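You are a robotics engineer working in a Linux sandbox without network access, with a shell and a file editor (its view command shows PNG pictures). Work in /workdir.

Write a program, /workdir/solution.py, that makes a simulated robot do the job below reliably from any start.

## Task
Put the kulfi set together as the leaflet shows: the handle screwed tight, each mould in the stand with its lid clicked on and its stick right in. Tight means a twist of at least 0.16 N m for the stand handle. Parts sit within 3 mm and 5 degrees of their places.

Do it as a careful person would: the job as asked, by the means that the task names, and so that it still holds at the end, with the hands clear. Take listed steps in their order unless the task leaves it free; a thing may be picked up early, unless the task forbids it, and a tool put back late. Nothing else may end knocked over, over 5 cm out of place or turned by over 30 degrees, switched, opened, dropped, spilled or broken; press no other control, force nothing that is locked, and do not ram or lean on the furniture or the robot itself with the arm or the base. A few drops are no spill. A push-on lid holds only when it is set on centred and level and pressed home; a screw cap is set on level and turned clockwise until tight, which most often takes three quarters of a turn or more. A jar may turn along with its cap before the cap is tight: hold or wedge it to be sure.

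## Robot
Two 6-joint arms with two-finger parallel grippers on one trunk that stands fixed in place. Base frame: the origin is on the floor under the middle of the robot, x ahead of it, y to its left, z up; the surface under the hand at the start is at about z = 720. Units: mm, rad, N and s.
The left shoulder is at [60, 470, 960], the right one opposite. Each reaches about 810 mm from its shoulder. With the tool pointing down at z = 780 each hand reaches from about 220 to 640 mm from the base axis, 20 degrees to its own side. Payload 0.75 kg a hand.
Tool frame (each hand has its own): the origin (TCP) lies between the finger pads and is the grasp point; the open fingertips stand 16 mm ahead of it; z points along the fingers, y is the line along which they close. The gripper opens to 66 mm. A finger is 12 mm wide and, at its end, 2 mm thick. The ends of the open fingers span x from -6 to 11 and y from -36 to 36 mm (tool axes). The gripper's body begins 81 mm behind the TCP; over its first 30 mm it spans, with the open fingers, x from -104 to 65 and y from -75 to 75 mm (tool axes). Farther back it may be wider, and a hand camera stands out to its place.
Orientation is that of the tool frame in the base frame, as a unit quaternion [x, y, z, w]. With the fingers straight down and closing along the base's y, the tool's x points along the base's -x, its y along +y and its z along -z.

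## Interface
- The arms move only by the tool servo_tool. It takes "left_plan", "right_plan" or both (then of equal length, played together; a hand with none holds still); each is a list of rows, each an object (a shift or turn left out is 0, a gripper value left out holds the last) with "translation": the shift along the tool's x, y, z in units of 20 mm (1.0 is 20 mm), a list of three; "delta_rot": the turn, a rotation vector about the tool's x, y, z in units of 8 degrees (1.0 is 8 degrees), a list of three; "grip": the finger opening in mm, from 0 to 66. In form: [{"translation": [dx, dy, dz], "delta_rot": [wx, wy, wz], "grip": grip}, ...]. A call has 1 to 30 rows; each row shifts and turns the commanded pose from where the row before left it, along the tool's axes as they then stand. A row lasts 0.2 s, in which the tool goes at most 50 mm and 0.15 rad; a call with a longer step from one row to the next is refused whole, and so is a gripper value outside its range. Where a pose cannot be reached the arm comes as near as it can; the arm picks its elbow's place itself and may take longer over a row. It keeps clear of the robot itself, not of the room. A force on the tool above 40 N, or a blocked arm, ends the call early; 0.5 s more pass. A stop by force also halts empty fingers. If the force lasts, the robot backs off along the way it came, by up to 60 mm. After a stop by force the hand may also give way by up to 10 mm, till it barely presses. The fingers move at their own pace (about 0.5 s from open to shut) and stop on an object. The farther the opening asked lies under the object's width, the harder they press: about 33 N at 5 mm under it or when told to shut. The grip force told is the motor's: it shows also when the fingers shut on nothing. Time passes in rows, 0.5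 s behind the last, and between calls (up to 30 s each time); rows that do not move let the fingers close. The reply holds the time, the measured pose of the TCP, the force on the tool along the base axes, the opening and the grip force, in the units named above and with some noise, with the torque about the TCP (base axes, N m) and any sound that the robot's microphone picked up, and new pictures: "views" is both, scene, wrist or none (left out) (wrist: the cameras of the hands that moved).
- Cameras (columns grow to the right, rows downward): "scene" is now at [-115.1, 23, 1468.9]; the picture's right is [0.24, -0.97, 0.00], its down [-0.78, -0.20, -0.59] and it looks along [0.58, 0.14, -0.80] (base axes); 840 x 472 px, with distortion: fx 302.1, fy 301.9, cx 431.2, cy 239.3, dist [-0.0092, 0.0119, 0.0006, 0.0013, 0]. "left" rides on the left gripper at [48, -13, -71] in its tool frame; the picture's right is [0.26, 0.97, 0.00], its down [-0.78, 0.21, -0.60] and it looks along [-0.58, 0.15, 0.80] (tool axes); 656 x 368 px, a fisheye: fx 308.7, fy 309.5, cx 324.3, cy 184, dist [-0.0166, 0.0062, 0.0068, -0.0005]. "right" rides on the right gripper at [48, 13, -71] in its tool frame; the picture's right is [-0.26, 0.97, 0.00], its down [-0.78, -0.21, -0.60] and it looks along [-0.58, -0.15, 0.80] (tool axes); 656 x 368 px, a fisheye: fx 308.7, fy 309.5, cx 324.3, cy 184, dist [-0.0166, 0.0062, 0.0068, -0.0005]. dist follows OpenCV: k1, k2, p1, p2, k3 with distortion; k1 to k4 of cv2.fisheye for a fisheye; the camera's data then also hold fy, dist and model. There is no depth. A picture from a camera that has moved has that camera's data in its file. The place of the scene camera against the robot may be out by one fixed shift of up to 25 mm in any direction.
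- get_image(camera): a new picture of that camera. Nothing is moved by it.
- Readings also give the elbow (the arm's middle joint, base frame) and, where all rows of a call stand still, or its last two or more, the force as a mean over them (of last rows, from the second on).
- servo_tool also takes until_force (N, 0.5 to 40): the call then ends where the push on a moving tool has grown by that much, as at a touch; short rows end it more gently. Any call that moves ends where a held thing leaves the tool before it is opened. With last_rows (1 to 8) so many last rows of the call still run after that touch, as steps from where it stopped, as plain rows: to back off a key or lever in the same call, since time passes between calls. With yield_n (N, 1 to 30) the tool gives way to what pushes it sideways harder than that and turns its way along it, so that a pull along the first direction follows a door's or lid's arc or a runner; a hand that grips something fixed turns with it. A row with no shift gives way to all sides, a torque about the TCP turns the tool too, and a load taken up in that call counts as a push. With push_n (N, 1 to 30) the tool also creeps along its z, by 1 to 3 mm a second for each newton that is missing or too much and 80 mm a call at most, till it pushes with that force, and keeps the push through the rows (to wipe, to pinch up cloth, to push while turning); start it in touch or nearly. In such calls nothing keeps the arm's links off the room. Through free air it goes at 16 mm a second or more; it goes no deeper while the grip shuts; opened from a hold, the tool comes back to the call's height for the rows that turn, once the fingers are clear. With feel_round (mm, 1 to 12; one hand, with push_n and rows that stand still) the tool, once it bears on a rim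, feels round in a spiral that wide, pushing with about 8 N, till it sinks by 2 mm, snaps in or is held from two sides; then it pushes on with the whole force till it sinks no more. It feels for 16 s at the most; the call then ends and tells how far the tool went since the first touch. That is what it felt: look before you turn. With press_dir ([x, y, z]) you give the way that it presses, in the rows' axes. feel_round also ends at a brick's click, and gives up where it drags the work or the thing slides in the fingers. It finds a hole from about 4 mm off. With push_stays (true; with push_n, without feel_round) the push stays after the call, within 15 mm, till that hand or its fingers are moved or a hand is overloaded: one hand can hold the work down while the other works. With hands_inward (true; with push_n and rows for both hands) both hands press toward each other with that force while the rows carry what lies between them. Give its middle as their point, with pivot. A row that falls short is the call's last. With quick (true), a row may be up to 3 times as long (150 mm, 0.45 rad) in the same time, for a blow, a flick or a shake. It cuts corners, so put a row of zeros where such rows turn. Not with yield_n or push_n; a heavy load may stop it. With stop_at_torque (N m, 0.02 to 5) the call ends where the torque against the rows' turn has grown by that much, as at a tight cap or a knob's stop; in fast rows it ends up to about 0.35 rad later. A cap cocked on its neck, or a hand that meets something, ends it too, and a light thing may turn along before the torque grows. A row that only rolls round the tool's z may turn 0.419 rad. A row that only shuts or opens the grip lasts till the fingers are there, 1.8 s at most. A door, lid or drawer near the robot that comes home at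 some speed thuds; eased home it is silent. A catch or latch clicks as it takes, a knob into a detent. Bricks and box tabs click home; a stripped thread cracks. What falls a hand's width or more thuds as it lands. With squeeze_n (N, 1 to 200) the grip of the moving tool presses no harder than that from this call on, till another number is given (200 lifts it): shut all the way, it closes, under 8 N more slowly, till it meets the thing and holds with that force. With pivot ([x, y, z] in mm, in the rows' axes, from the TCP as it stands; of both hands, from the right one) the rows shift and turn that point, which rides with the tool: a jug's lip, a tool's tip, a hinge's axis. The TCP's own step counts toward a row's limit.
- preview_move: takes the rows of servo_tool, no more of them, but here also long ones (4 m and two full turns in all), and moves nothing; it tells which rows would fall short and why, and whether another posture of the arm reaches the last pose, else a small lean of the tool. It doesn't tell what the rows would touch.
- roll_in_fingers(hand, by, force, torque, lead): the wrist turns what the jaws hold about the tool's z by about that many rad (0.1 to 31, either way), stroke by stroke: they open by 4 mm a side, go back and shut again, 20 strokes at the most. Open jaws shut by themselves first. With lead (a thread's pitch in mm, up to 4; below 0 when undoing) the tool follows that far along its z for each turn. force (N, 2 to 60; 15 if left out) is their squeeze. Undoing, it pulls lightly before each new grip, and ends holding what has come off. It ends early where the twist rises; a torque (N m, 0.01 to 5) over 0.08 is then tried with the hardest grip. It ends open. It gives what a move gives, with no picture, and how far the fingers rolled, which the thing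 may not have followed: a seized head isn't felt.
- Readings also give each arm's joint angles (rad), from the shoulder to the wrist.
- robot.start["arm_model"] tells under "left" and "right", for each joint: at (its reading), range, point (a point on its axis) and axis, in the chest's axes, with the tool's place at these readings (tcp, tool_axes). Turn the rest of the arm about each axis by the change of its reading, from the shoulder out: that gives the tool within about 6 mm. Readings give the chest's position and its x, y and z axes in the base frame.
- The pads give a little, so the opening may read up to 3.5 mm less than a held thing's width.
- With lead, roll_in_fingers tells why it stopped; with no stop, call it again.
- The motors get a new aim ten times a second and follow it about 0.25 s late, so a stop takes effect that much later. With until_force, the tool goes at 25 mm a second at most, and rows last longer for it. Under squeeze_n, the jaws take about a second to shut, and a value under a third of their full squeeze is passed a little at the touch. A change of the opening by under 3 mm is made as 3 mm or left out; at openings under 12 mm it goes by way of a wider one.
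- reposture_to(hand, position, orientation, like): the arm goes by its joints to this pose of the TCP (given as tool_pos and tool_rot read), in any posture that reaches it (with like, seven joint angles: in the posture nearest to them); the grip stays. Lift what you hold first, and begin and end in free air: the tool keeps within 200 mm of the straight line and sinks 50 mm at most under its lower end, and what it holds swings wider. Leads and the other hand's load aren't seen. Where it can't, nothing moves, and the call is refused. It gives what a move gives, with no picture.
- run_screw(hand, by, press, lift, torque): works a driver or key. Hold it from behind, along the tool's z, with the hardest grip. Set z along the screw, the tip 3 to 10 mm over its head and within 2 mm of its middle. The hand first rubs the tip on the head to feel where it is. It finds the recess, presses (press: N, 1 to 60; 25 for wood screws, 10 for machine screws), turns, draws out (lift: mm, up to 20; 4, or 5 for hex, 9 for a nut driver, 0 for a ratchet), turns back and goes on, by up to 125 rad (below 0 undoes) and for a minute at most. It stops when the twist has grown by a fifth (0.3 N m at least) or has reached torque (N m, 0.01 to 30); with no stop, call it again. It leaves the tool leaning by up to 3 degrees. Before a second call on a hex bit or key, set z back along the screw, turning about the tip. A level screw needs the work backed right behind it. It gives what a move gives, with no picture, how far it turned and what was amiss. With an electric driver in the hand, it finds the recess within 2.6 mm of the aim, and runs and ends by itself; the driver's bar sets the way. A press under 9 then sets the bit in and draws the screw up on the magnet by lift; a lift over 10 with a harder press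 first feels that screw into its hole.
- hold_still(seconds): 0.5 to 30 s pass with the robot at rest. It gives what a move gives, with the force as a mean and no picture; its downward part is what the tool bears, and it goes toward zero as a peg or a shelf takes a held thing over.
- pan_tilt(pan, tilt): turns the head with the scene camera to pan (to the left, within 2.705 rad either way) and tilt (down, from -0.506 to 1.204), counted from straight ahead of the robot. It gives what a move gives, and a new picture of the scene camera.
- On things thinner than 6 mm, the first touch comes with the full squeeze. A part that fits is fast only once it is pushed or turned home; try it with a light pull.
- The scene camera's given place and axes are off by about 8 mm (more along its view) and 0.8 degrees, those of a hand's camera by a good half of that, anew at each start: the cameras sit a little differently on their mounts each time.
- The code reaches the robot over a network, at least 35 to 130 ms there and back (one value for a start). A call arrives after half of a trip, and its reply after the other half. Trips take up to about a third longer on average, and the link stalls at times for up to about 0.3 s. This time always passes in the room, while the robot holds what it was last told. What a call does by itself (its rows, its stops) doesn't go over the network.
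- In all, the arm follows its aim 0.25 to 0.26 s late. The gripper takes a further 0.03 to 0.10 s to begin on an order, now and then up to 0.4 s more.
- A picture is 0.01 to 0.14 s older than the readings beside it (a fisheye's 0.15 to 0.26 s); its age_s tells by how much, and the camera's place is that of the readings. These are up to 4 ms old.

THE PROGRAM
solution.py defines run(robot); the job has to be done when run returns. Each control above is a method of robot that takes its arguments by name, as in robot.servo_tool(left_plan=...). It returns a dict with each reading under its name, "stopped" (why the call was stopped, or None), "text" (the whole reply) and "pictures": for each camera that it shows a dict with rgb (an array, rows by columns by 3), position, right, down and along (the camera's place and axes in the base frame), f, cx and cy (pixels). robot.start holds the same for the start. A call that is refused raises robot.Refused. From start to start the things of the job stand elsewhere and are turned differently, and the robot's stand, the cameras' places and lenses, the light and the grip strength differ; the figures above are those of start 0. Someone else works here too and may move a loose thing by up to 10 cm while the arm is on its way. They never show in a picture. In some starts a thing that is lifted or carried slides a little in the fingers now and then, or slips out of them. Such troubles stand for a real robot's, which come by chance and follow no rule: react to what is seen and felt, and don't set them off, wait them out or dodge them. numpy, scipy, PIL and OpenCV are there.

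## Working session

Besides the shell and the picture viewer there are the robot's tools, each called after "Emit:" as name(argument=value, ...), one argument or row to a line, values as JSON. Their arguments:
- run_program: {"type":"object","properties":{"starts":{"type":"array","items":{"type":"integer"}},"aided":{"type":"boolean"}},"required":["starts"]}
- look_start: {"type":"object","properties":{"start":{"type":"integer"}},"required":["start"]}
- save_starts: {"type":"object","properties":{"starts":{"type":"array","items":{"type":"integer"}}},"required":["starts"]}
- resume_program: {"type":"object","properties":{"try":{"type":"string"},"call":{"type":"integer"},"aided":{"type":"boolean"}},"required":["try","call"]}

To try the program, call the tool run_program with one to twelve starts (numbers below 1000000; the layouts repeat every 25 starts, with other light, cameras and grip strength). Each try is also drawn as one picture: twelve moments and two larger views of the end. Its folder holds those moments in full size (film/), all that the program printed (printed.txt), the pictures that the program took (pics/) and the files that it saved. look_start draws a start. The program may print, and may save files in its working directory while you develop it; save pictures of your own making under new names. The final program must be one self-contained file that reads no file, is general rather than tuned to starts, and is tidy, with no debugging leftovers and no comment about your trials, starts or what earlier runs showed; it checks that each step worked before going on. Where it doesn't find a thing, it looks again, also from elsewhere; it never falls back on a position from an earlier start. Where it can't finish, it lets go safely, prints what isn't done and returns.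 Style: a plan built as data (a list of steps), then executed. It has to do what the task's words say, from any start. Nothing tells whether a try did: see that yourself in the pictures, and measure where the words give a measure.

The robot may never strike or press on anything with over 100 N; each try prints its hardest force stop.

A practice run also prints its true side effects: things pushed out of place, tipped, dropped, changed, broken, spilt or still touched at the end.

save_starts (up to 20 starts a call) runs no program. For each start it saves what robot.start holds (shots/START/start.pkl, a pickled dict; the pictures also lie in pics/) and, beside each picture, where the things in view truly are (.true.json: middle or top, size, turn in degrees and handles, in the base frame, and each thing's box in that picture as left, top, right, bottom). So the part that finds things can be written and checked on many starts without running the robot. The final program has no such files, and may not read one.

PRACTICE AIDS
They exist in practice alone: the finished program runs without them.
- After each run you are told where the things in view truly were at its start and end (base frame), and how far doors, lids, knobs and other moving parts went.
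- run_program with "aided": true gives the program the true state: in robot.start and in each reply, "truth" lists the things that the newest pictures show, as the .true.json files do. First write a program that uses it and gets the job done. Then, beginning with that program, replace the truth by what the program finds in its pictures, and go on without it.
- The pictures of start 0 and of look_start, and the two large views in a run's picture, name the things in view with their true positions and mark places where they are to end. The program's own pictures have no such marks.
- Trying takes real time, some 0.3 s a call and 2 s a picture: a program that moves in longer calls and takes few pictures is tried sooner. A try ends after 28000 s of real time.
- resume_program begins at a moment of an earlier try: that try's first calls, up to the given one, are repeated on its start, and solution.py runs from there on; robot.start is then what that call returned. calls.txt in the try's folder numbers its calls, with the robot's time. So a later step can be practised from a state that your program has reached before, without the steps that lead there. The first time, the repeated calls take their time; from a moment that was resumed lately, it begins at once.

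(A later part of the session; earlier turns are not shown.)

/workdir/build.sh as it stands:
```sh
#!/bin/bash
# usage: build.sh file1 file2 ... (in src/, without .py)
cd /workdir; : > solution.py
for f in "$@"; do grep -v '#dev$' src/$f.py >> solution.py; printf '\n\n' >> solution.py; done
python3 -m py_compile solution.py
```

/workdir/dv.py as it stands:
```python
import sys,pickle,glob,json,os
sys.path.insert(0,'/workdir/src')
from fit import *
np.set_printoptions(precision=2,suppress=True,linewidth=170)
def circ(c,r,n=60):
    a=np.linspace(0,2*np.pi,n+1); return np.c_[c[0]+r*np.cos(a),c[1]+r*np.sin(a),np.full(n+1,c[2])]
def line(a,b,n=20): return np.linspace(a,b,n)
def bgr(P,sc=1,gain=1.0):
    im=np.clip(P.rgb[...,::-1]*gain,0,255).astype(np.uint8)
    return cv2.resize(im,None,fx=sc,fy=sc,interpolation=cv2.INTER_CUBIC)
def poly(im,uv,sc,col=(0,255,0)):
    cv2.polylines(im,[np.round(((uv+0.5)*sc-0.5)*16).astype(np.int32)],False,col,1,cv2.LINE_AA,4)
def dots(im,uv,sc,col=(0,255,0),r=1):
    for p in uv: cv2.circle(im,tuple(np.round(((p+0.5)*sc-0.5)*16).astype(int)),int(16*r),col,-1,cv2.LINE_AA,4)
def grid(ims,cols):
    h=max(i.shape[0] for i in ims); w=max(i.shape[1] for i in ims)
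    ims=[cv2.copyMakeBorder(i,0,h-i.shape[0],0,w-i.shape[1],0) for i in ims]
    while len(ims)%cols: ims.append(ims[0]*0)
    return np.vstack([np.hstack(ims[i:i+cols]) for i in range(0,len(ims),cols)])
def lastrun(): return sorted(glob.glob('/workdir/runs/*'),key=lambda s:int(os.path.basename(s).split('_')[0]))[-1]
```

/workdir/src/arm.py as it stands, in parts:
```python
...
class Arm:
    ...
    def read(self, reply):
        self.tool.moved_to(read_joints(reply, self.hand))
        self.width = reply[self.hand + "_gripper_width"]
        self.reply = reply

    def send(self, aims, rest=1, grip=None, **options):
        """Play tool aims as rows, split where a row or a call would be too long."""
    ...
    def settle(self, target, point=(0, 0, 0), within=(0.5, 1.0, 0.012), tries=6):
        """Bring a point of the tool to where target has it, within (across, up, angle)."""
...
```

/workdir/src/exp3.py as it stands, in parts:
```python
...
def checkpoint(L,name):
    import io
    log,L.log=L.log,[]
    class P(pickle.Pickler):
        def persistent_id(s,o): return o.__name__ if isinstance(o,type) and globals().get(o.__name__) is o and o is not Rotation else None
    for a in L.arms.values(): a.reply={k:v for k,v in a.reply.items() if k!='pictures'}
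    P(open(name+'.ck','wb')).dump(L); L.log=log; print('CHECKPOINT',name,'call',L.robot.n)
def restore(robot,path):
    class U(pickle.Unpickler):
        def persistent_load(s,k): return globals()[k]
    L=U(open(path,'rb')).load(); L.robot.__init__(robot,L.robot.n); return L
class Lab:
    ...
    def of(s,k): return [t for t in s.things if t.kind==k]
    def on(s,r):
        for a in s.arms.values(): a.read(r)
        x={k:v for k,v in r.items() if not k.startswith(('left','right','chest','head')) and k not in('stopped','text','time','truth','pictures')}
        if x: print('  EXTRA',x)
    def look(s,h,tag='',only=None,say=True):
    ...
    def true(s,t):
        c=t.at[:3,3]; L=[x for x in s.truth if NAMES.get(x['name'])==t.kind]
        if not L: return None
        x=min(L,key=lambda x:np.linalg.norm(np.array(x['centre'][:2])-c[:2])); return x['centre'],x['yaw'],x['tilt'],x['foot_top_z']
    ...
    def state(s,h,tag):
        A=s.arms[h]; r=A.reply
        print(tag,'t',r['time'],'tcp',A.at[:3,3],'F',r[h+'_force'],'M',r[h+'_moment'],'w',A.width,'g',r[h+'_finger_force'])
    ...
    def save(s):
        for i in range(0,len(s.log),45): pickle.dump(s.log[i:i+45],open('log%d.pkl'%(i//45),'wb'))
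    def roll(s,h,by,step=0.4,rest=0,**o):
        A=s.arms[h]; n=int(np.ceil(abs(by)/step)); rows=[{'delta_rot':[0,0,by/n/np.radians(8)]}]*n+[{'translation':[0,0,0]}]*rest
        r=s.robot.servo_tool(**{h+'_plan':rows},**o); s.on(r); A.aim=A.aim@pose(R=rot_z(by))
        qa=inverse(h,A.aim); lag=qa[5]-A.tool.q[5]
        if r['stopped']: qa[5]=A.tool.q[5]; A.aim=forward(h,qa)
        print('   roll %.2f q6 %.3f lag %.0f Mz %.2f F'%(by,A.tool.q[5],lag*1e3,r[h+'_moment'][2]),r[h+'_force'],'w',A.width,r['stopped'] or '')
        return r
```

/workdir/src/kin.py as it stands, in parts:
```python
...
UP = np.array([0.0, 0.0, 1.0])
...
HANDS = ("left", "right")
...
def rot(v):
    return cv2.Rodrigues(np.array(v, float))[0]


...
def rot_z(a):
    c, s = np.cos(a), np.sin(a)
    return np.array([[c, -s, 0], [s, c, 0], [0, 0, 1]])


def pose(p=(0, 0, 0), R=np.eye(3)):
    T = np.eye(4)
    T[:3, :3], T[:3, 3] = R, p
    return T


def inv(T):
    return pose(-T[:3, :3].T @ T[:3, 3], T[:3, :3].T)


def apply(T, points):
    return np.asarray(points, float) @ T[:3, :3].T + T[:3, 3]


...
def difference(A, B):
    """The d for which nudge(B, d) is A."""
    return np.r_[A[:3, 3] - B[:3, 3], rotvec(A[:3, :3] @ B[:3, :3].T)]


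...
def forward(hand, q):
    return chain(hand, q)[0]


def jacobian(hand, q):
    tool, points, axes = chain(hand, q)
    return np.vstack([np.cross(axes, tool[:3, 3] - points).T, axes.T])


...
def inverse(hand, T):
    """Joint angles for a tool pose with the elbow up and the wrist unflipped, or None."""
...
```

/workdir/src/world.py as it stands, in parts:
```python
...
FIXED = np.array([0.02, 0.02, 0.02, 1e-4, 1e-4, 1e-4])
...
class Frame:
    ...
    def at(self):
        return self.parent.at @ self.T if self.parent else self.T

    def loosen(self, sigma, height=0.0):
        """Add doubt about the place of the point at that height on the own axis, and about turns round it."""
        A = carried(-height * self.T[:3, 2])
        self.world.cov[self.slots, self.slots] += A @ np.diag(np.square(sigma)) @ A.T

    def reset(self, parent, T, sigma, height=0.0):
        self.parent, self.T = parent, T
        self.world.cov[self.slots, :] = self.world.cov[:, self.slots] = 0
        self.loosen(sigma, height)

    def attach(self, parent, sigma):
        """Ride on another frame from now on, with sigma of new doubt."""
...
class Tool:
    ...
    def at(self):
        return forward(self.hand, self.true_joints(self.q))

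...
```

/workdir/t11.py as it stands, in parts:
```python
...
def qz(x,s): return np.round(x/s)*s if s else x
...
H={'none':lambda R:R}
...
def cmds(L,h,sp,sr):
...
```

```bash
cd /workdir && cat > t12.py <<'E'
from t11 import cmds,qz,st
from dv import *
import importlib
src=open('t9.py').read().split("for h in HANDS:")[0]; exec(src)
for o in ('zyz','zxz','yxz','YXZ','zxy','ZXY'): H[o]=lambda R,o=o:Rotation.from_euler(o,qz(R.as_euler(o),0.01))
B=np.array([5,12,7,3,2,4])*1e-3
for h in HANDS:
  D=[]
  for run,cut in(('009',None),('010',-10)):
    L=pickle.load(open(f'runs/{run}_start0/log.pkl','rb'))[:cut]; C=np.array(cmds(L,h,.1,0)); Q=np.array([l['q'][h] for l in L]); A=np.array([inverse(h,c) for c in C])
    D.append((C[1:],Q[:-1],Q[1:],A[1:]))
  C,Q0,Q,A=[np.concatenate(x) for x in zip(*D)]; Ji=np.array([np.linalg.inv(jacobian(h,a)) for a in A]); R=Rotation.from_matrix(C[:,:3,:3])
  def cost(x,f):
    R1=Rotation.from_rotvec(x[3:6]*1e-2)*R; P=C[:,:3,3]+x[:3]
    d=np.c_[np.round(P)-P,(f(R1)*R1.inv()).as_rotvec()]; a=A+np.einsum('nij,nj->ni',Ji,d)+x[6:12]*1e-2; b=B*np.exp(x[12:])
    return np.sqrt(((np.clip(Q0,a-b,a+b)-Q)**2).mean(0))*1e3
  H['none']=lambda R:R
  out=[]
  for k,f in H.items():
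    x0=np.r_[np.zeros(6),np.median(Q-A,0)*100,np.zeros(6)]; best=(9,x0)
    for i in range(2500):
        x=best[1].copy()
        if i<1500:
            if i%3: x[3:6]=rng.uniform(-.8,.8,3)
            else: x[:3]=rng.uniform(-.5,.5,3)
        else: x+=rng.normal(size=18)*0.1*(rng.random(18)<.2)
        c=cost(x,f)
        if c.mean()<best[0]: best=(c.mean(),x,c)
    out.append((best[0],k,best))
  for c,k,b in sorted(out,key=lambda o:o[0])[:5]+[o for o in out if o[1]=='none']: print(h,k,round(c,2),b[2],b[1])
E
time python3 t12.py 2>&1 | grep -v Warn
```

```text
left mat 1.39 [0.68 1.52 1.64 1.12 2.53 0.84] [ 0.44 -0.31  0.25  0.6   0.88 -0.44  0.03  0.45  0.02  0.19  0.09  0.09 -0.04  0.07  0.06  0.63  0.42  0.45]
left none 1.39 [0.71 1.58 1.71 1.08 2.4  0.87] [ 0.44 -0.31  0.22  0.04  0.24 -0.02 -0.03  0.54 -0.19  0.11  0.27 -0.29  0.02  0.09  0.2   0.48  0.32  0.56]
left YXZ 1.4 [0.86 1.53 1.51 1.12 2.45 0.94] [ 0.43 -0.03  0.12 -0.57  0.1   0.17  0.02  0.52 -0.06  0.28  0.15 -0.23  0.18  0.07  0.1   0.64  0.72  0.81]
left XYZ0.0100 1.41 [0.67 1.55 1.58 1.12 2.69 0.87] [ 0.44  0.02  0.26 -0.4  -0.06 -0.31  0.08  0.48 -0.07  0.28  0.12  0.11 -0.03  0.1   0.21  0.95  0.84  0.57]
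left gs21 1.41 [0.81 1.51 1.55 1.13 2.52 0.96] [ 0.44 -0.03  0.2   0.44 -0.06 -0.64 -0.01  0.47 -0.06  0.23  0.12 -0.24  0.1   0.01  0.12  0.88  0.84  0.59]
left none 1.39 [0.71 1.58 1.71 1.08 2.4  0.87] [ 0.44 -0.31  0.22  0.04  0.24 -0.02 -0.03  0.54 -0.19  0.11  0.27 -0.29  0.02  0.09  0.2   0.48  0.32  0.56]
right mat 1.81 [0.56 1.34 1.73 2.31 2.92 1.99] [ 0.05 -0.2  -0.26 -0.83 -0.6   0.03 -0.01  0.01  0.59  0.19 -0.07  0.23  0.37  0.03  0.23  0.73  0.89  0.67]
right zxy 1.84 [0.59 1.33 1.72 2.56 2.83 2.02] [-0.29  0.7   0.43 -0.58  0.74 -0.55  0.08  0.15  0.47  0.16 -0.18  0.24  0.46  0.12  0.22  1.05  0.89  0.85]
right YXZ 1.86 [0.65 1.29 1.78 2.57 2.87 2.01] [-0.34 -0.51  0.47 -0.69  0.74 -0.44  0.02  0.13  0.56  0.13 -0.14  0.19  0.36  0.08  0.2   1.11  0.88  0.9 ]
right gs21 1.88 [0.48 1.42 1.79 2.4  3.04 2.16] [-0.03 -0.1   0.3   0.52 -0.33 -0.46  0.06  0.06  0.43  0.25 -0.22  0.08  0.39  0.05  0.31  0.87  1.11  0.84]
right XYZ0.0087 1.89 [0.58 1.42 1.84 2.39 3.16 1.93] [ 0.14  0.4  -0.08  0.11  0.59 -0.59  0.03  0.31  0.39  0.23  0.09  0.06  0.3   0.21  0.46  0.74  1.16  0.66]
right none 1.93 [0.65 1.37 1.74 2.66 2.98 2.2 ] [ 0.07  0.37  0.12 -0.17  0.01  0.32 -0.06  0.23  0.44  0.22  0.11  0.04  0.37  0.16  0.25  1.04  0.94  0.85]
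real	1m31.755s
user	1m31.900s
sys	0m0.040s
```

```bash
cd /workdir; cat > t10.py <<'E'
from t11 import *
L=pickle.load(open('runs/010_start0/log.pkl','rb'))
np.set_printoptions(precision=1)
for h in HANDS:
    T=[forward(h,l['q'][h]) for l in L]; A=cmds(L,h,.1,0)
    for i,l in enumerate(L):
        if i>=len(L)-11 or l['tag'] in 'AB':
            e=difference(T[i],A[i]); R=rot_z(l['q'][h][0])
            print(h,l['tag'],round(l['t']-L[i-1]['t'],1),' err',R.T@e[:3],R.T@e[3:]*1e3,(l['q'][h]-inverse(h,A[i]) if inverse(h,A[i]) is not None else 0)*1e3,l['q'][h][5].round(2),l['w'][h][:3])
E
python3 t10.py; tail -3 runs/010_start0/printed.txt
```

```text
left B 0.8  err [ 1.   2.2 -6.7] [ 5.2 11.8  2.5] [ 2.6 19.1 -7.2  5.4 -0.1 -1.9] 0.07 [ 8.4 -3.5 -2.3]
left A 0.8  err [-3.3  2.5  1.6] [4.7 7.6 3.3] [ 3.4 -7.5  7.5  4.9  7.6 -1.8] 0.07 [-9.5  4.4 -0.3]
left B 0.7  err [ 2.   2.2 -6.4] [ 5.4 10.5  2.5] [  2.6  20.9 -11.4   5.6   1.   -1.9] 0.07 [10.3 -4.4 -1.5]
left A 0.8  err [-2.6  2.4  1.8] [4.8 6.6 3.1] [ 3.1 -6.2  4.6  5.   8.2 -1.8] 0.07 [-9.8  4.  -0.1]
left B 0.8  err [ 2.2  2.2 -6.5] [ 4.9 11.8  2.7] [  2.7  22.5 -13.5   5.1   2.9  -1.8] 0.07 [ 9.  -4.6 -1.6]
left A 0.8  err [-2.8  2.5  2.4] [4.7 6.9 3.4] [ 3.5 -7.5  4.4  4.9 10.1 -1.8] 0.07 [-9.3  4.7  0.7]
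left B 0.8  err [ 1.4  2.2 -5.4] [ 5.4 11.3  2.3] [  2.5  18.5 -10.6   5.6   3.4  -1.8] 0.07 [10.3 -5.1 -1.6]
left A 0.7  err [-3.5  2.3  2.7] [4.9 7.2 2.8] [ 2.9 -9.9  7.4  5.1  9.7 -1.9] 0.07 [-9.5  4.4 -0.2]
left B 0.8  err [ 1.2  1.9 -5.5] [ 4.9 11.2  2.2] [ 2.  17.9 -9.6  5.1  2.9 -2. ] 0.07 [10.2 -3.5 -1.8]
left A 0.8  err [-3.1  1.7  2.6] [4.7 6.8 1.9] [ 1.6 -8.8  6.   4.9  9.6 -2.1] 0.07 [-8.2  4.1  0.5]
left zero 0.8  err [ 2.3 -1.9  3. ] [ 3.4 -4.2  3.1] [ -5.3   0.6 -12.2   2.9   7.4  -9.5] 0.09 [ 1.8 -1.1  3.4]
left roll 1.4  err [ 2.4 -1.   2.7] [  1.   -3.3 -13.7] [ -2.9   2.  -13.4   1.9   8.3  10. ] -0.17 [ 3.2 -2.1  2.1]
left roll 1.4  err [ 1.8 -1.7 -0.5] [  6.2   3.4 -15.2] [ -6.8   8.7 -13.1   7.3   8.    5.3] -0.46 [ 5.9 -2.1  0.3]
left roll 1.2  err [ 0.9 -1.7 -4.7] [  3.9  12.6 -13.4] [ -5.7  17.5 -12.4   4.9   7.9   5.4] -0.74 [10.4 -4.3 -1.5]
left roll 1.3  err [ 0.6 -1.3 -6. ] [  3.3  19.8 -10. ] [ -4.5  22.8 -16.3   4.2  13.6   2.9] -1.03 [ 9.5 -3.4 -2.2]
left roll 1.3  err [ 0.6 -1.3 -6.6] [  1.5  16.4 -14.6] [ -3.7  21.7 -12.1   2.1   7.6   9.6] -1.32 [10.6 -4.2 -1.8]
left roll 1.4  err [ 0.5 -0.5 -6.4] [  4.   14.2 -11.2] [-2.9 19.6 -9.6  4.6  4.6  6. ] -1.62 [11.1 -3.8 -1.6]
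left roll 1.2  err [ 0.9  1.  -6. ] [ 4.4 14.8 -9. ] [  0.3  20.2 -12.    4.9   7.    6.7] -1.93 [11.  -3.  -2.6]
left roll 1.1  err [ 1.   2.3 -5.4] [ 3.3 17.4 -5.7] [  3.7  21.  -15.5   3.6  12.4   7.2] -2.24 [10.9 -3.5 -1.4]
left roll 1.4  err [ 0.7  2.2 -5.8] [ 6.9 15.5 -7.2] [  2.1  19.6 -11.8   7.4   7.9   5.7] -2.56 [10.6 -3.4 -1.4]
left roll 1.4  err [ 0.7  1.7 -5.9] [ 7.1 14.5 -5. ] [  0.7  18.9 -10.2   7.8   5.9   2.2] -2.88 [10.3 -3.9 -2.5]
right B 0.8  err [ 0.9 -1.  -5.5] [-3.3  0.2 -7.9] [  0.1  12.3   0.8 -11.2  -8.2  17.6] 0.93 [ 6.9  8.6 -2.2]
right A 0.8  err [-4.9 -0.7  1.4] [-3.   2.8 -2.4] [ -0.1 -14.5  19.4  -5.4  -0.4   5.6] 0.93 [-5.8 -8.4  0.6]
right B 0.7  err [ 1.4 -1.1 -5.8] [-3.1  0.4 -6.8] [ -0.2  14.1  -1.2 -10.5  -8.5  15.9] 0.93 [ 6.1  9.1 -1.8]
right A 0.8  err [-4.  -0.7  1.3] [-3.1  2.7  0.7] [ -0.3 -12.3  16.1  -4.1  -0.8   1.3] 0.93 [-5.2 -7.8  0.3]
right B 0.8  err [ 1.6 -1.2 -4.9] [ -4.    8.6 -10.5] [  0.4  17.9 -12.2  -7.1   7.3  12.5] 0.92 [ 7.7  9.1 -2. ]
right A 0.8  err [-4.3 -0.6  1.3] [-4.  10.2 -3.6] [ 0.6 -8.9  9.1 -2.4 11.5  1.2] 0.93 [-5.7 -7.   0.5]
right B 0.8  err [ 1.2 -1.4 -5.5] [-4.4  7.9 -9.7] [-0.1 17.3 -8.9 -8.4  3.9 13.1] 0.92 [ 7.6  8.6 -2.8]
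right A 0.7  err [-4.  -0.8  1.5] [-4.1  9.5 -3.7] [ 0.4 -8.8  8.1 -2.5 11.6  1.1] 0.93 [-5.9 -9.2  0.8]
right B 0.8  err [ 1.6 -1.1 -5.6] [-3.4  8.2 -8.4] [  0.1  18.4 -10.6  -6.5   4.2  10.8] 0.92 [ 6.9  8.3 -2.5]
right A 0.8  err [-3.9 -0.5  1.3] [-3.2  9.5 -1.2] [ 0.4 -8.7  8.4 -0.8 10.  -1.9] 0.93 [-6.2 -7.7  0.2]
right zero 0.8  err [ 0.4 -1.9  4.2] [-1.2 -4.4 -0.7] [-3.5 -6.9 -2.6  1.2  3.8 -5.4] 0.96 [-2.3 -4.4  1.4]
right roll 1.4  err [ 0.9  2.7 -4.8] [-2.6 13.9  0.8] [  7.   16.  -11.9  -3.3  11.5   5.3] 0.57 [ 6.4 10.3 -2.9]
right roll 1.4  err [ 0.4  3.  -4.9] [-3.  13.   1.8] [ 8.  14.1 -8.6 -8.4  8.1 10.8] 0.07 [ 6.8  8.9 -2.2]
right roll 1.2  err [-0.9  3.5 -4.9] [-6.2  7.2  2.1] [ 10.2   8.1   2.5 -14.4  -5.2  16.2] -0.46 [ 2.5  4.6 -1.8]
right roll 1.3  err [-2.9  3.9  1. ] [-0.8  3.   2.3] [ 8.8 -8.4  9.3 -4.8 -0.2  9.6] -0.94 [-8.7 -5.7  0. ]
right roll 1.3  err [-2.6  3.3  1.8] [-2.7 -0.1  0.4] [  8.1 -10.7  10.8  -4.8  -3.8   9.2] -1.3 [-9.2 -5.8  0.3]
right roll 1.4  err [-2.3  3.6  0.8] [-0.8  2.4 -0.3] [ 7.7 -7.3  9.4 -1.3 -3.4  7.8] -1.59 [-8.9 -5.5  1. ]
right roll 1.2  err [-2.1  3.9  1.9] [-4.3 -1.3 -4.1] [  9.2 -12.4  14.   -3.2  -8.9  11.7] -1.83 [-10.2  -6.3  -0.1]
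right roll 1.1  err [-1.4  0.3  1.4] [ -0.1   2.1 -13.3] [ 0.  -9.9 13.6  2.1 -6.8 11.1] -2.05 [-11.6  -8.8  -1.3]
right roll 1.4  err [-0.4 -1.8  2.4] [ -2.3  -3.3 -11.7] [ -3.5 -11.4  12.3  -0.4  -6.9   6.4] -2.27 [-13.5  -9.8   0. ]
right roll 1.4  err [ 0.8 -2.   1.9] [ -1.4   1.4 -14.6] [-4.6  0.2 -6.7  2.5  4.6 12.3] -2.49 [-15.4 -13.2  -1.6]
```

```bash
cd /workdir && cat > src/exp6.py <<'E'
def run(robot):
    L=restore(robot,'/workdir/runs/008_start0/on.ck'); A=L.arms['left']; B=L.arms['right']; S=L.stand; H=L.of('handle')[0]
    def see(tag):
        S.frame.loosen([2,2,0,0,0,0.2]); H.frame.reset(S.frame,pose([0,0,H.frame.T[2,3]]),[.2,.2,1,.005,.005,0]); L.look('right',tag,[H,S]); print(L.true(H),L.true(S),'foot',apply(inv(S.at),H.at[:3,3]),'tcp',apply(inv(S.at),A.at[:3,3]),'t',A.reply['time'])
    try:
        H.frame.attach(S.frame,FIXED)
        L.roll('left',2.9-A.tool.q[5],stop_at_torque=0.12,push_n=5)
        for k in range(8):
            A.send([],rest=1,grip=42); L.state('left','open'); L.roll('left',-2.8-A.tool.q[5]); see('roll')
            T=forward('left',A.tool.q); r=L.robot.reposture_to(hand='left',position=T[:3,3].tolist(),orientation=Rotation.from_matrix(T[:3,:3]).as_quat().tolist()); L.on(r); A.aim=T
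            R=A.at[:3,:3]; T=pose(apply(H.at,[0,0,120]),rot(np.cross(R[:,2],-UP))@R); print(A.settle(T,within=(0.9,2,0.012)))
            A.send([],rest=1,grip=0); L.state('left','shut')
            for j in range(2):
                r=L.roll('left',2.8,step=0.3,stop_at_torque=0.12,push_n=5); L.state('left','   ')
                if r['stopped']: break
            L.look('left','rolled',[H,S])
            if r['stopped']: break
        see('end')
        checkpoint(L,'tight')
        for j in range(4):
            L.roll('left',0.02,rest=1,push_n=8); see('more')
    finally: L.save()
E
./build.sh kin cam fit shapes parts world arm exp3 exp6
```

```text
(no output)
```

Emit:
resume_program(
  try="008_start0",
  call=48,
  aided=true,
)

```text
start 0: the program ran to its end; ended at 165 s after 69 calls; force stops 0; side effects: ku handle is still touched; picture: runs/011_start0/film.png
truly, at the start (base frame, mm): kulfi stand middle [466.0, 189.0, 754.0], turned -113.0 degrees; kulfi mould middle [270.0, 291.0, 765.0], turned 1.0 degrees; kulfi stick middle [603.0, 35.0, 785.0], turned -121.0 degrees; kulfi mould middle [276.0, 373.0, 765.0], turned 137.0 degrees; kulfi stick middle [578.0, -8.0, 785.0], turned -121.0 degrees; kulfi mould middle [392.0, 331.0, 765.0], turned -141.0 degrees; kulfi stick middle [552.0, -51.0, 785.0], turned -121.0 degrees; kulfi mould middle [349.0, 504.0, 765.0], turned 122.0 degrees; kulfi stick middle [525.0, -92.0, 785.0], turned -121.0 degrees; mould lid middle [269.0, 37.0, 731.0], turned -55.0 degrees; mould lid middle [286.0, -73.0, 731.0], turned -88.0 degrees; mould lid middle [400.0, 4.0, 731.0], turned -97.0 degrees; mould lid middle [412.0, -134.0, 731.0], turned -80.0 degrees; stand handle middle [540.0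, 377.0, 785.0], turned -69.0 degrees; stick block middle [565.0, -28.0, 740.0], turned -121.0 degrees
truly, at the end (base frame, mm): kulfi stand middle [480.0, 181.0, 754.0], turned -152.0 degrees; kulfi mould middle [270.0, 291.0, 765.0], turned 1.0 degrees; kulfi stick middle [603.0, 35.0, 785.0], turned -121.0 degrees; kulfi mould middle [276.0, 373.0, 765.0], turned 137.0 degrees; kulfi stick middle [578.0, -8.0, 785.0], turned -121.0 degrees; kulfi mould middle [392.0, 331.0, 765.0], turned -141.0 degrees; kulfi stick middle [552.0, -51.0, 785.0], turned -121.0 degrees; kulfi mould middle [349.0, 504.0, 765.0], turned 122.0 degrees; kulfi stick middle [525.0, -92.0, 785.0], turned -121.0 degrees; mould lid middle [269.0, 37.0, 731.0], turned -55.0 degrees; mould lid middle [286.0, -73.0, 731.0], turned -88.0 degrees; mould lid middle [400.0, 4.0, 731.0], turned -97.0 degrees; mould lid middle [412.0, -134.0, 731.0], turned -80.0 degrees; stand handle middle [480.0, 181.0, 839.0], turned -103.0 degrees; stick block middle [565.0, -28.0, 740.0], turned -121.0 degrees; leaflet middle [800.0, 110.0, 853.0], turned -87.0 degrees
 look 25 left rolled stand!! n472 s0.21 x0; lid!! n140 s0.81 x82; lid!! n142 s0.17 x0; handle n110 s0.65 x33
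open t 149.3 tcp [474.79 183.   893.18] F [-0.2, 0.9, 2.6] M [0.0, 0.06, 0.07] w 41.8 g 0.0
   roll -5.60 q6 -2.780 lag -15 Mz -0.09 F [-2.9, 1.7, 1.0] w 41.8 
 look 26 right roll stand n774 s0.67 x11; handle n92 s0.59 x8
([478.0, 180.0, 839.0], -71.0, 0, [774.0, 903.0]) ([478.0, 180.0, 754.0], -150.0, 0, [720.0, 788.0]) foot [ 0.07  0.16 54.17] tcp [  1.97  -2.31 170.4 ] t 152.9
True
shut t 157.8 tcp [477.32 181.   895.92] F [-5.8, 3.0, 1.4] M [0.07, 0.0, 0.03] w 26.3 g 33.3
  EXTRA {'stopped in row 3 (left hand)': 'the torque grew by the amount asked; the commanded pose is now the measured one'}
   roll 2.80 q6 -2.248 lag 2270 Mz -0.36 F [-0.1, 0.7, 0.6] w 26.3 stopped in row 3 (left hand): the torque grew by the amount asked; the commanded pose is now the measured one
    t 159.1 tcp [477.96 181.18 895.64] F [-0.1, 0.7, 0.6] M [-0.17, -0.03, -0.36] w 26.3 g 32.7
 look 27 left rolled stand!! n452 s0.47 x13; mould!! n63 s0.15 x16; lid!! n72 s0.17 x2; handle!! n109 s0.45 x29
 look 28 right end stand n773 s0.67 x6; handle n97 s0.61 x6
([480.0, 181.0, 839.0], -100.0, 0, [774.0, 903.0]) ([480.0, 181.0, 754.0], -152.0, 0, [720.0, 788.0]) foot [ 0.01  0.14 53.71] tcp [  2.1    0.03 174.05] t 159.1
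CHECKPOINT tight call 109
   roll 0.02 q6 -2.248 lag 20 Mz 0.19 F [-1.5, 0.8, 3.7] w 26.3 
 look 29 right more stand n776 s0.67 x3; handle n97 s0.55 x6
([480.0, 181.0, 839.0], -100.0, 0, [774.0, 903.0]) ([480.0, 181.0, 754.0], -152.0, 0, [720.0, 788.0]) foot [-0.02  0.14 53.62] tcp [  2.14   0.31 173.65] t 160.7
   roll 0.02 q6 -2.236 lag 28 Mz 0.34 F [1.2, -2.5, 13.3] w 26.3 
 look 30 right more stand n777 s0.66 x3; handle n97 s0.59 x6
([480.0, 181.0, 839.0], -101.0, 0, [774.0, 903.0]) ([480.0, 181.0, 754.0], -152.0, 0, [720.0, 788.0]) foot [-0.05  0.21 53.67] tcp [  1.99   0.25 173.62] t 162.1
   roll 0.02 q6 -2.215 lag 27 Mz 0.40 F [-3.7, 2.6, 9.4] w 26.3 
 look 31 right more stand n776 s0.65 x3; handle n97 s0.57 x5
([480.0, 181.0, 839.0], -102.0, 0, [774.0, 903.0]) ([480.0, 181.0, 754.0], -152.0, 0, [720.0, 788.0]) foot [-0.01  0.17 53.61] tcp [  2.03   0.2  173.69] t 163.4
   roll 0.02 q6 -2.196 lag 28 Mz 0.41 F [-8.2, 4.5, 8.0] w 26.3 
 look 32 right more stand n777 s0.65 x2; handle n99 s0.59 x5
([480.0, 181.0, 839.0], -103.0, 0, [774.0, 903.0]) ([480.0, 181.0, 754.0], -152.0, 0, [720.0, 788.0]) foot [-0.02  0.16 53.74] tcp [  1.98   0.08 173.73] t 164.7
```

```bash
cd /workdir && ls && wc -l src/*.py && cat runs/011_start0/printed.txt | head -150
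```

```text
__pycache__
build.sh
cal0.pkl
dv.py
geo.py
mont.py
parts_param.py
pics
runs
shots
solution.py
src
start0
t10.py
t11.py
t12.py
t2.py
t3.py
t4.py
t5.py
t6.py
t7.py
t8.py
t9.py
t_cal.py
t_fing.py
t_stand.py
v
views6.pkl
  130 src/arm.py
   71 src/cam.py
   38 src/exp0.py
   29 src/exp1.py
   48 src/exp2.py
   96 src/exp3.py
   43 src/exp4.py
   32 src/exp5.py
   22 src/exp6.py
  226 src/fit.py
  120 src/kin.py
   41 src/parts.py
   62 src/shapes.py
  151 src/world.py
 1109 total
   roll 2.89 q6 2.887 lag 17 Mz 0.08 F [-0.8, 0.5, 8.3] w 24.8 
open t 69.7 tcp [466.53 190.16 896.82] F [1.8, -0.8, 2.1] M [-0.06, 0.11, 0.06] w 41.8 g 0.1
   roll -5.70 q6 -2.787 lag -5 Mz -0.09 F [-3.7, 2.8, -0.1] w 41.8 
 look 18 right roll stand n756 s0.67 x2; handle n87 s0.55 x5
([466.0, 189.0, 843.0], 125.0, 0, [779.0, 908.0]) ([466.0, 189.0, 754.0], -113.0, 0, [720.0, 788.0]) foot [ 0.07  0.17 58.12] tcp [  0.26   0.02 174.31] t 73.5
False
shut t 83.9 tcp [465.82 189.26 902.62] F [-0.9, 0.2, -0.1] M [-0.17, -0.03, -0.1] w 26.6 g 33.3
   roll 2.80 q6 0.003 lag 10 Mz 0.10 F [3.5, 0.9, 5.9] w 26.3 
    t 87.7 tcp [473.35 193.28 901.98] F [3.5, 0.9, 5.9] M [0.03, 0.22, 0.1] w 26.3 g 33.3
   roll 2.80 q6 2.801 lag 12 Mz 0.10 F [4.8, -0.4, 6.8] w 26.6 
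    t 90.2 tcp [479.86 191.14 900.08] F [4.8, -0.4, 6.8] M [-0.14, 0.23, 0.1] w 26.6 g 33.8
 look 19 left rolled stand!! n490 s0.36 x6; stick!! n26 s0.06 x7; stick!! n30 s0.02 x0; lid!! n141 s0.15 x5; handle!! n113 s0.17 x5
open t 91.5 tcp [472.75 185.6  895.  ] F [0.6, -0.6, 3.5] M [-0.02, -0.12, 0.01] w 41.4 g 0.2
   roll -5.61 q6 -2.784 lag -11 Mz -0.03 F [-4.6, 3.6, 1.0] w 41.8 
 look 20 right roll stand!! n789 s0.39 x13; handle!! n85 s0.31 x2
([479.0, 189.0, 842.0], 162.0, 0, [777.0, 906.0]) ([479.0, 189.0, 754.0], -123.0, 0, [720.0, 788.0]) foot [ 0.   -0.   58.12] tcp [  1.45   5.9  169.25] t 95.1
False
shut t 105.1 tcp [468.04 191.46 901.17] F [-3.9, 5.9, 1.1] M [0.16, -0.14, 0.02] w 26.3 g 32.7
   roll 2.80 q6 0.005 lag 9 Mz 0.08 F [3.3, 0.8, 5.8] w 26.3 
    t 109.3 tcp [474.   188.67 901.38] F [3.3, 0.8, 5.8] M [0.33, -0.4, 0.08] w 26.3 g 32.6
   roll 2.80 q6 2.806 lag 8 Mz 0.13 F [-7.1, 6.0, 5.7] w 24.8 
    t 112.3 tcp [463.19 185.17 895.43] F [-7.1, 6.0, 5.7] M [-0.39, -0.17, 0.13] w 24.8 g 33.3
 look 21 left rolled stand!! n490 s0.40 x16; handle n103 s0.62 x17
open t 113.7 tcp [464.79 181.87 894.89] F [1.6, -0.6, 3.0] M [0.08, 0.07, 0.0] w 41.8 g 0.0
   roll -5.61 q6 -2.784 lag -10 Mz -0.07 F [-1.7, 2.3, 0.9] w 41.8 
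 look 22 right roll stand n780 s0.68 x5; handle n94 s0.67 x7
([471.0, 182.0, 841.0], -151.0, 0, [776.0, 905.0]) ([471.0, 182.0, 754.0], -132.0, 0, [720.0, 788.0]) foot [ 0.08  0.11 56.47] tcp [  5.98  -4.24 171.31] t 117.2
True
shut t 126.8 tcp [469.4  184.52 897.5 ] F [-2.0, 1.0, -0.4] M [0.08, -0.18, -0.08] w 26.6 g 33.3
   roll 2.80 q6 0.003 lag 12 Mz 0.09 F [0.4, -1.4, 6.5] w 26.6 
    t 131.3 tcp [469.86 184.13 897.4 ] F [0.4, -1.4, 6.5] M [0.02, 0.23, 0.09] w 26.6 g 33.0
   roll 2.80 q6 2.801 lag 14 Mz 0.10 F [-0.2, 0.0, 8.8] w 26.6 
    t 133.9 tcp [472.59 185.19 895.91] F [-0.2, 0.0, 8.8] M [0.01, 0.33, 0.1] w 26.6 g 33.0
 look 23 left rolled stand!! n475 s0.42 x15; lid!! n141 s0.81 x61; lid!! n142 s0.18 x1; handle n110 s0.61 x12
open t 135.0 tcp [472.12 184.03 892.  ] F [-2.2, 2.6, 0.6] M [-0.09, -0.01, 0.12] w 42.5 g 0.1
   roll -5.61 q6 -2.787 lag -10 Mz -0.09 F [-6.7, 5.0, -0.4] w 42.5 
 look 24 right roll stand n771 s0.67 x4; handle n87 s0.61 x5
([473.0, 183.0, 840.0], -111.0, 0, [775.0, 904.0]) ([473.0, 183.0, 754.0], -133.0, 0, [720.0, 788.0]) foot [ 0.03  0.16 55.04] tcp [ -0.28  -1.78 168.09] t 138.6
True
shut t 142.1 tcp [471.39 184.86 897.66] F [-0.2, 2.1, -0.5] M [-0.13, -0.1, -0.12] w 26.6 g 33.2
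   roll 2.80 q6 -0.007 lag 13 Mz 0.14 F [1.4, -0.5, 10.5] w 26.6 
    t 145.4 tcp [474.47 182.06 897.6 ] F [1.4, -0.5, 10.5] M [-0.01, 0.41, 0.14] w 26.6 g 32.7
   roll 2.80 q6 2.796 lag 10 Mz 0.12 F [2.1, -0.5, 6.8] w 26.6 
    t 148.0 tcp [476.53 182.23 895.94] F [2.1, -0.5, 6.8] M [-0.13, 0.29, 0.12] w 26.6 g 32.7
 look 25 left rolled stand!! n472 s0.21 x0; lid!! n140 s0.81 x82; lid!! n142 s0.17 x0; handle n110 s0.65 x33
open t 149.3 tcp [474.79 183.   893.18] F [-0.2, 0.9, 2.6] M [0.0, 0.06, 0.07] w 41.8 g 0.0
   roll -5.60 q6 -2.780 lag -15 Mz -0.09 F [-2.9, 1.7, 1.0] w 41.8 
 look 26 right roll stand n774 s0.67 x11; handle n92 s0.59 x8
([478.0, 180.0, 839.0], -71.0, 0, [774.0, 903.0]) ([478.0, 180.0, 754.0], -150.0, 0, [720.0, 788.0]) foot [ 0.07  0.16 54.17] tcp [  1.97  -2.31 170.4 ] t 152.9
True
shut t 157.8 tcp [477.32 181.   895.92] F [-5.8, 3.0, 1.4] M [0.07, 0.0, 0.03] w 26.3 g 33.3
  EXTRA {'stopped in row 3 (left hand)': 'the torque grew by the amount asked; the commanded pose is now the measured one'}
   roll 2.80 q6 -2.248 lag 2270 Mz -0.36 F [-0.1, 0.7, 0.6] w 26.3 stopped in row 3 (left hand): the torque grew by the amount asked; the commanded pose is now the measured one
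    t 159.1 tcp [477.96 181.18 895.64] F [-0.1, 0.7, 0.6] M [-0.17, -0.03, -0.36] w 26.3 g 32.7
 look 27 left rolled stand!! n452 s0.47 x13; mould!! n63 s0.15 x16; lid!! n72 s0.17 x2; handle!! n109 s0.45 x29
 look 28 right end stand n773 s0.67 x6; handle n97 s0.61 x6
([480.0, 181.0, 839.0], -100.0, 0, [774.0, 903.0]) ([480.0, 181.0, 754.0], -152.0, 0, [720.0, 788.0]) foot [ 0.01  0.14 53.71] tcp [  2.1    0.03 174.05] t 159.1
CHECKPOINT tight call 109
   roll 0.02 q6 -2.248 lag 20 Mz 0.19 F [-1.5, 0.8, 3.7] w 26.3 
 look 29 right more stand n776 s0.67 x3; handle n97 s0.55 x6
([480.0, 181.0, 839.0], -100.0, 0, [774.0, 903.0]) ([480.0, 181.0, 754.0], -152.0, 0, [720.0, 788.0]) foot [-0.02  0.14 53.62] tcp [  2.14   0.31 173.65] t 160.7
   roll 0.02 q6 -2.236 lag 28 Mz 0.34 F [1.2, -2.5, 13.3] w 26.3 
 look 30 right more stand n777 s0.66 x3; handle n97 s0.59 x6
([480.0, 181.0, 839.0], -101.0, 0, [774.0, 903.0]) ([480.0, 181.0, 754.0], -152.0, 0, [720.0, 788.0]) foot [-0.05  0.21 53.67] tcp [  1.99   0.25 173.62] t 162.1
   roll 0.02 q6 -2.215 lag 27 Mz 0.40 F [-3.7, 2.6, 9.4] w 26.3 
 look 31 right more stand n776 s0.65 x3; handle n97 s0.57 x5
([480.0, 181.0, 839.0], -102.0, 0, [774.0, 903.0]) ([480.0, 181.0, 754.0], -152.0, 0, [720.0, 788.0]) foot [-0.01  0.17 53.61] tcp [  2.03   0.2  173.69] t 163.4
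   roll 0.02 q6 -2.196 lag 28 Mz 0.41 F [-8.2, 4.5, 8.0] w 26.3 
 look 32 right more stand n777 s0.65 x2; handle n99 s0.59 x5
([480.0, 181.0, 839.0], -103.0, 0, [774.0, 903.0]) ([480.0, 181.0, 754.0], -152.0, 0, [720.0, 788.0]) foot [-0.02  0.16 53.74] tcp [  1.98   0.08 173.73] t 164.7
```

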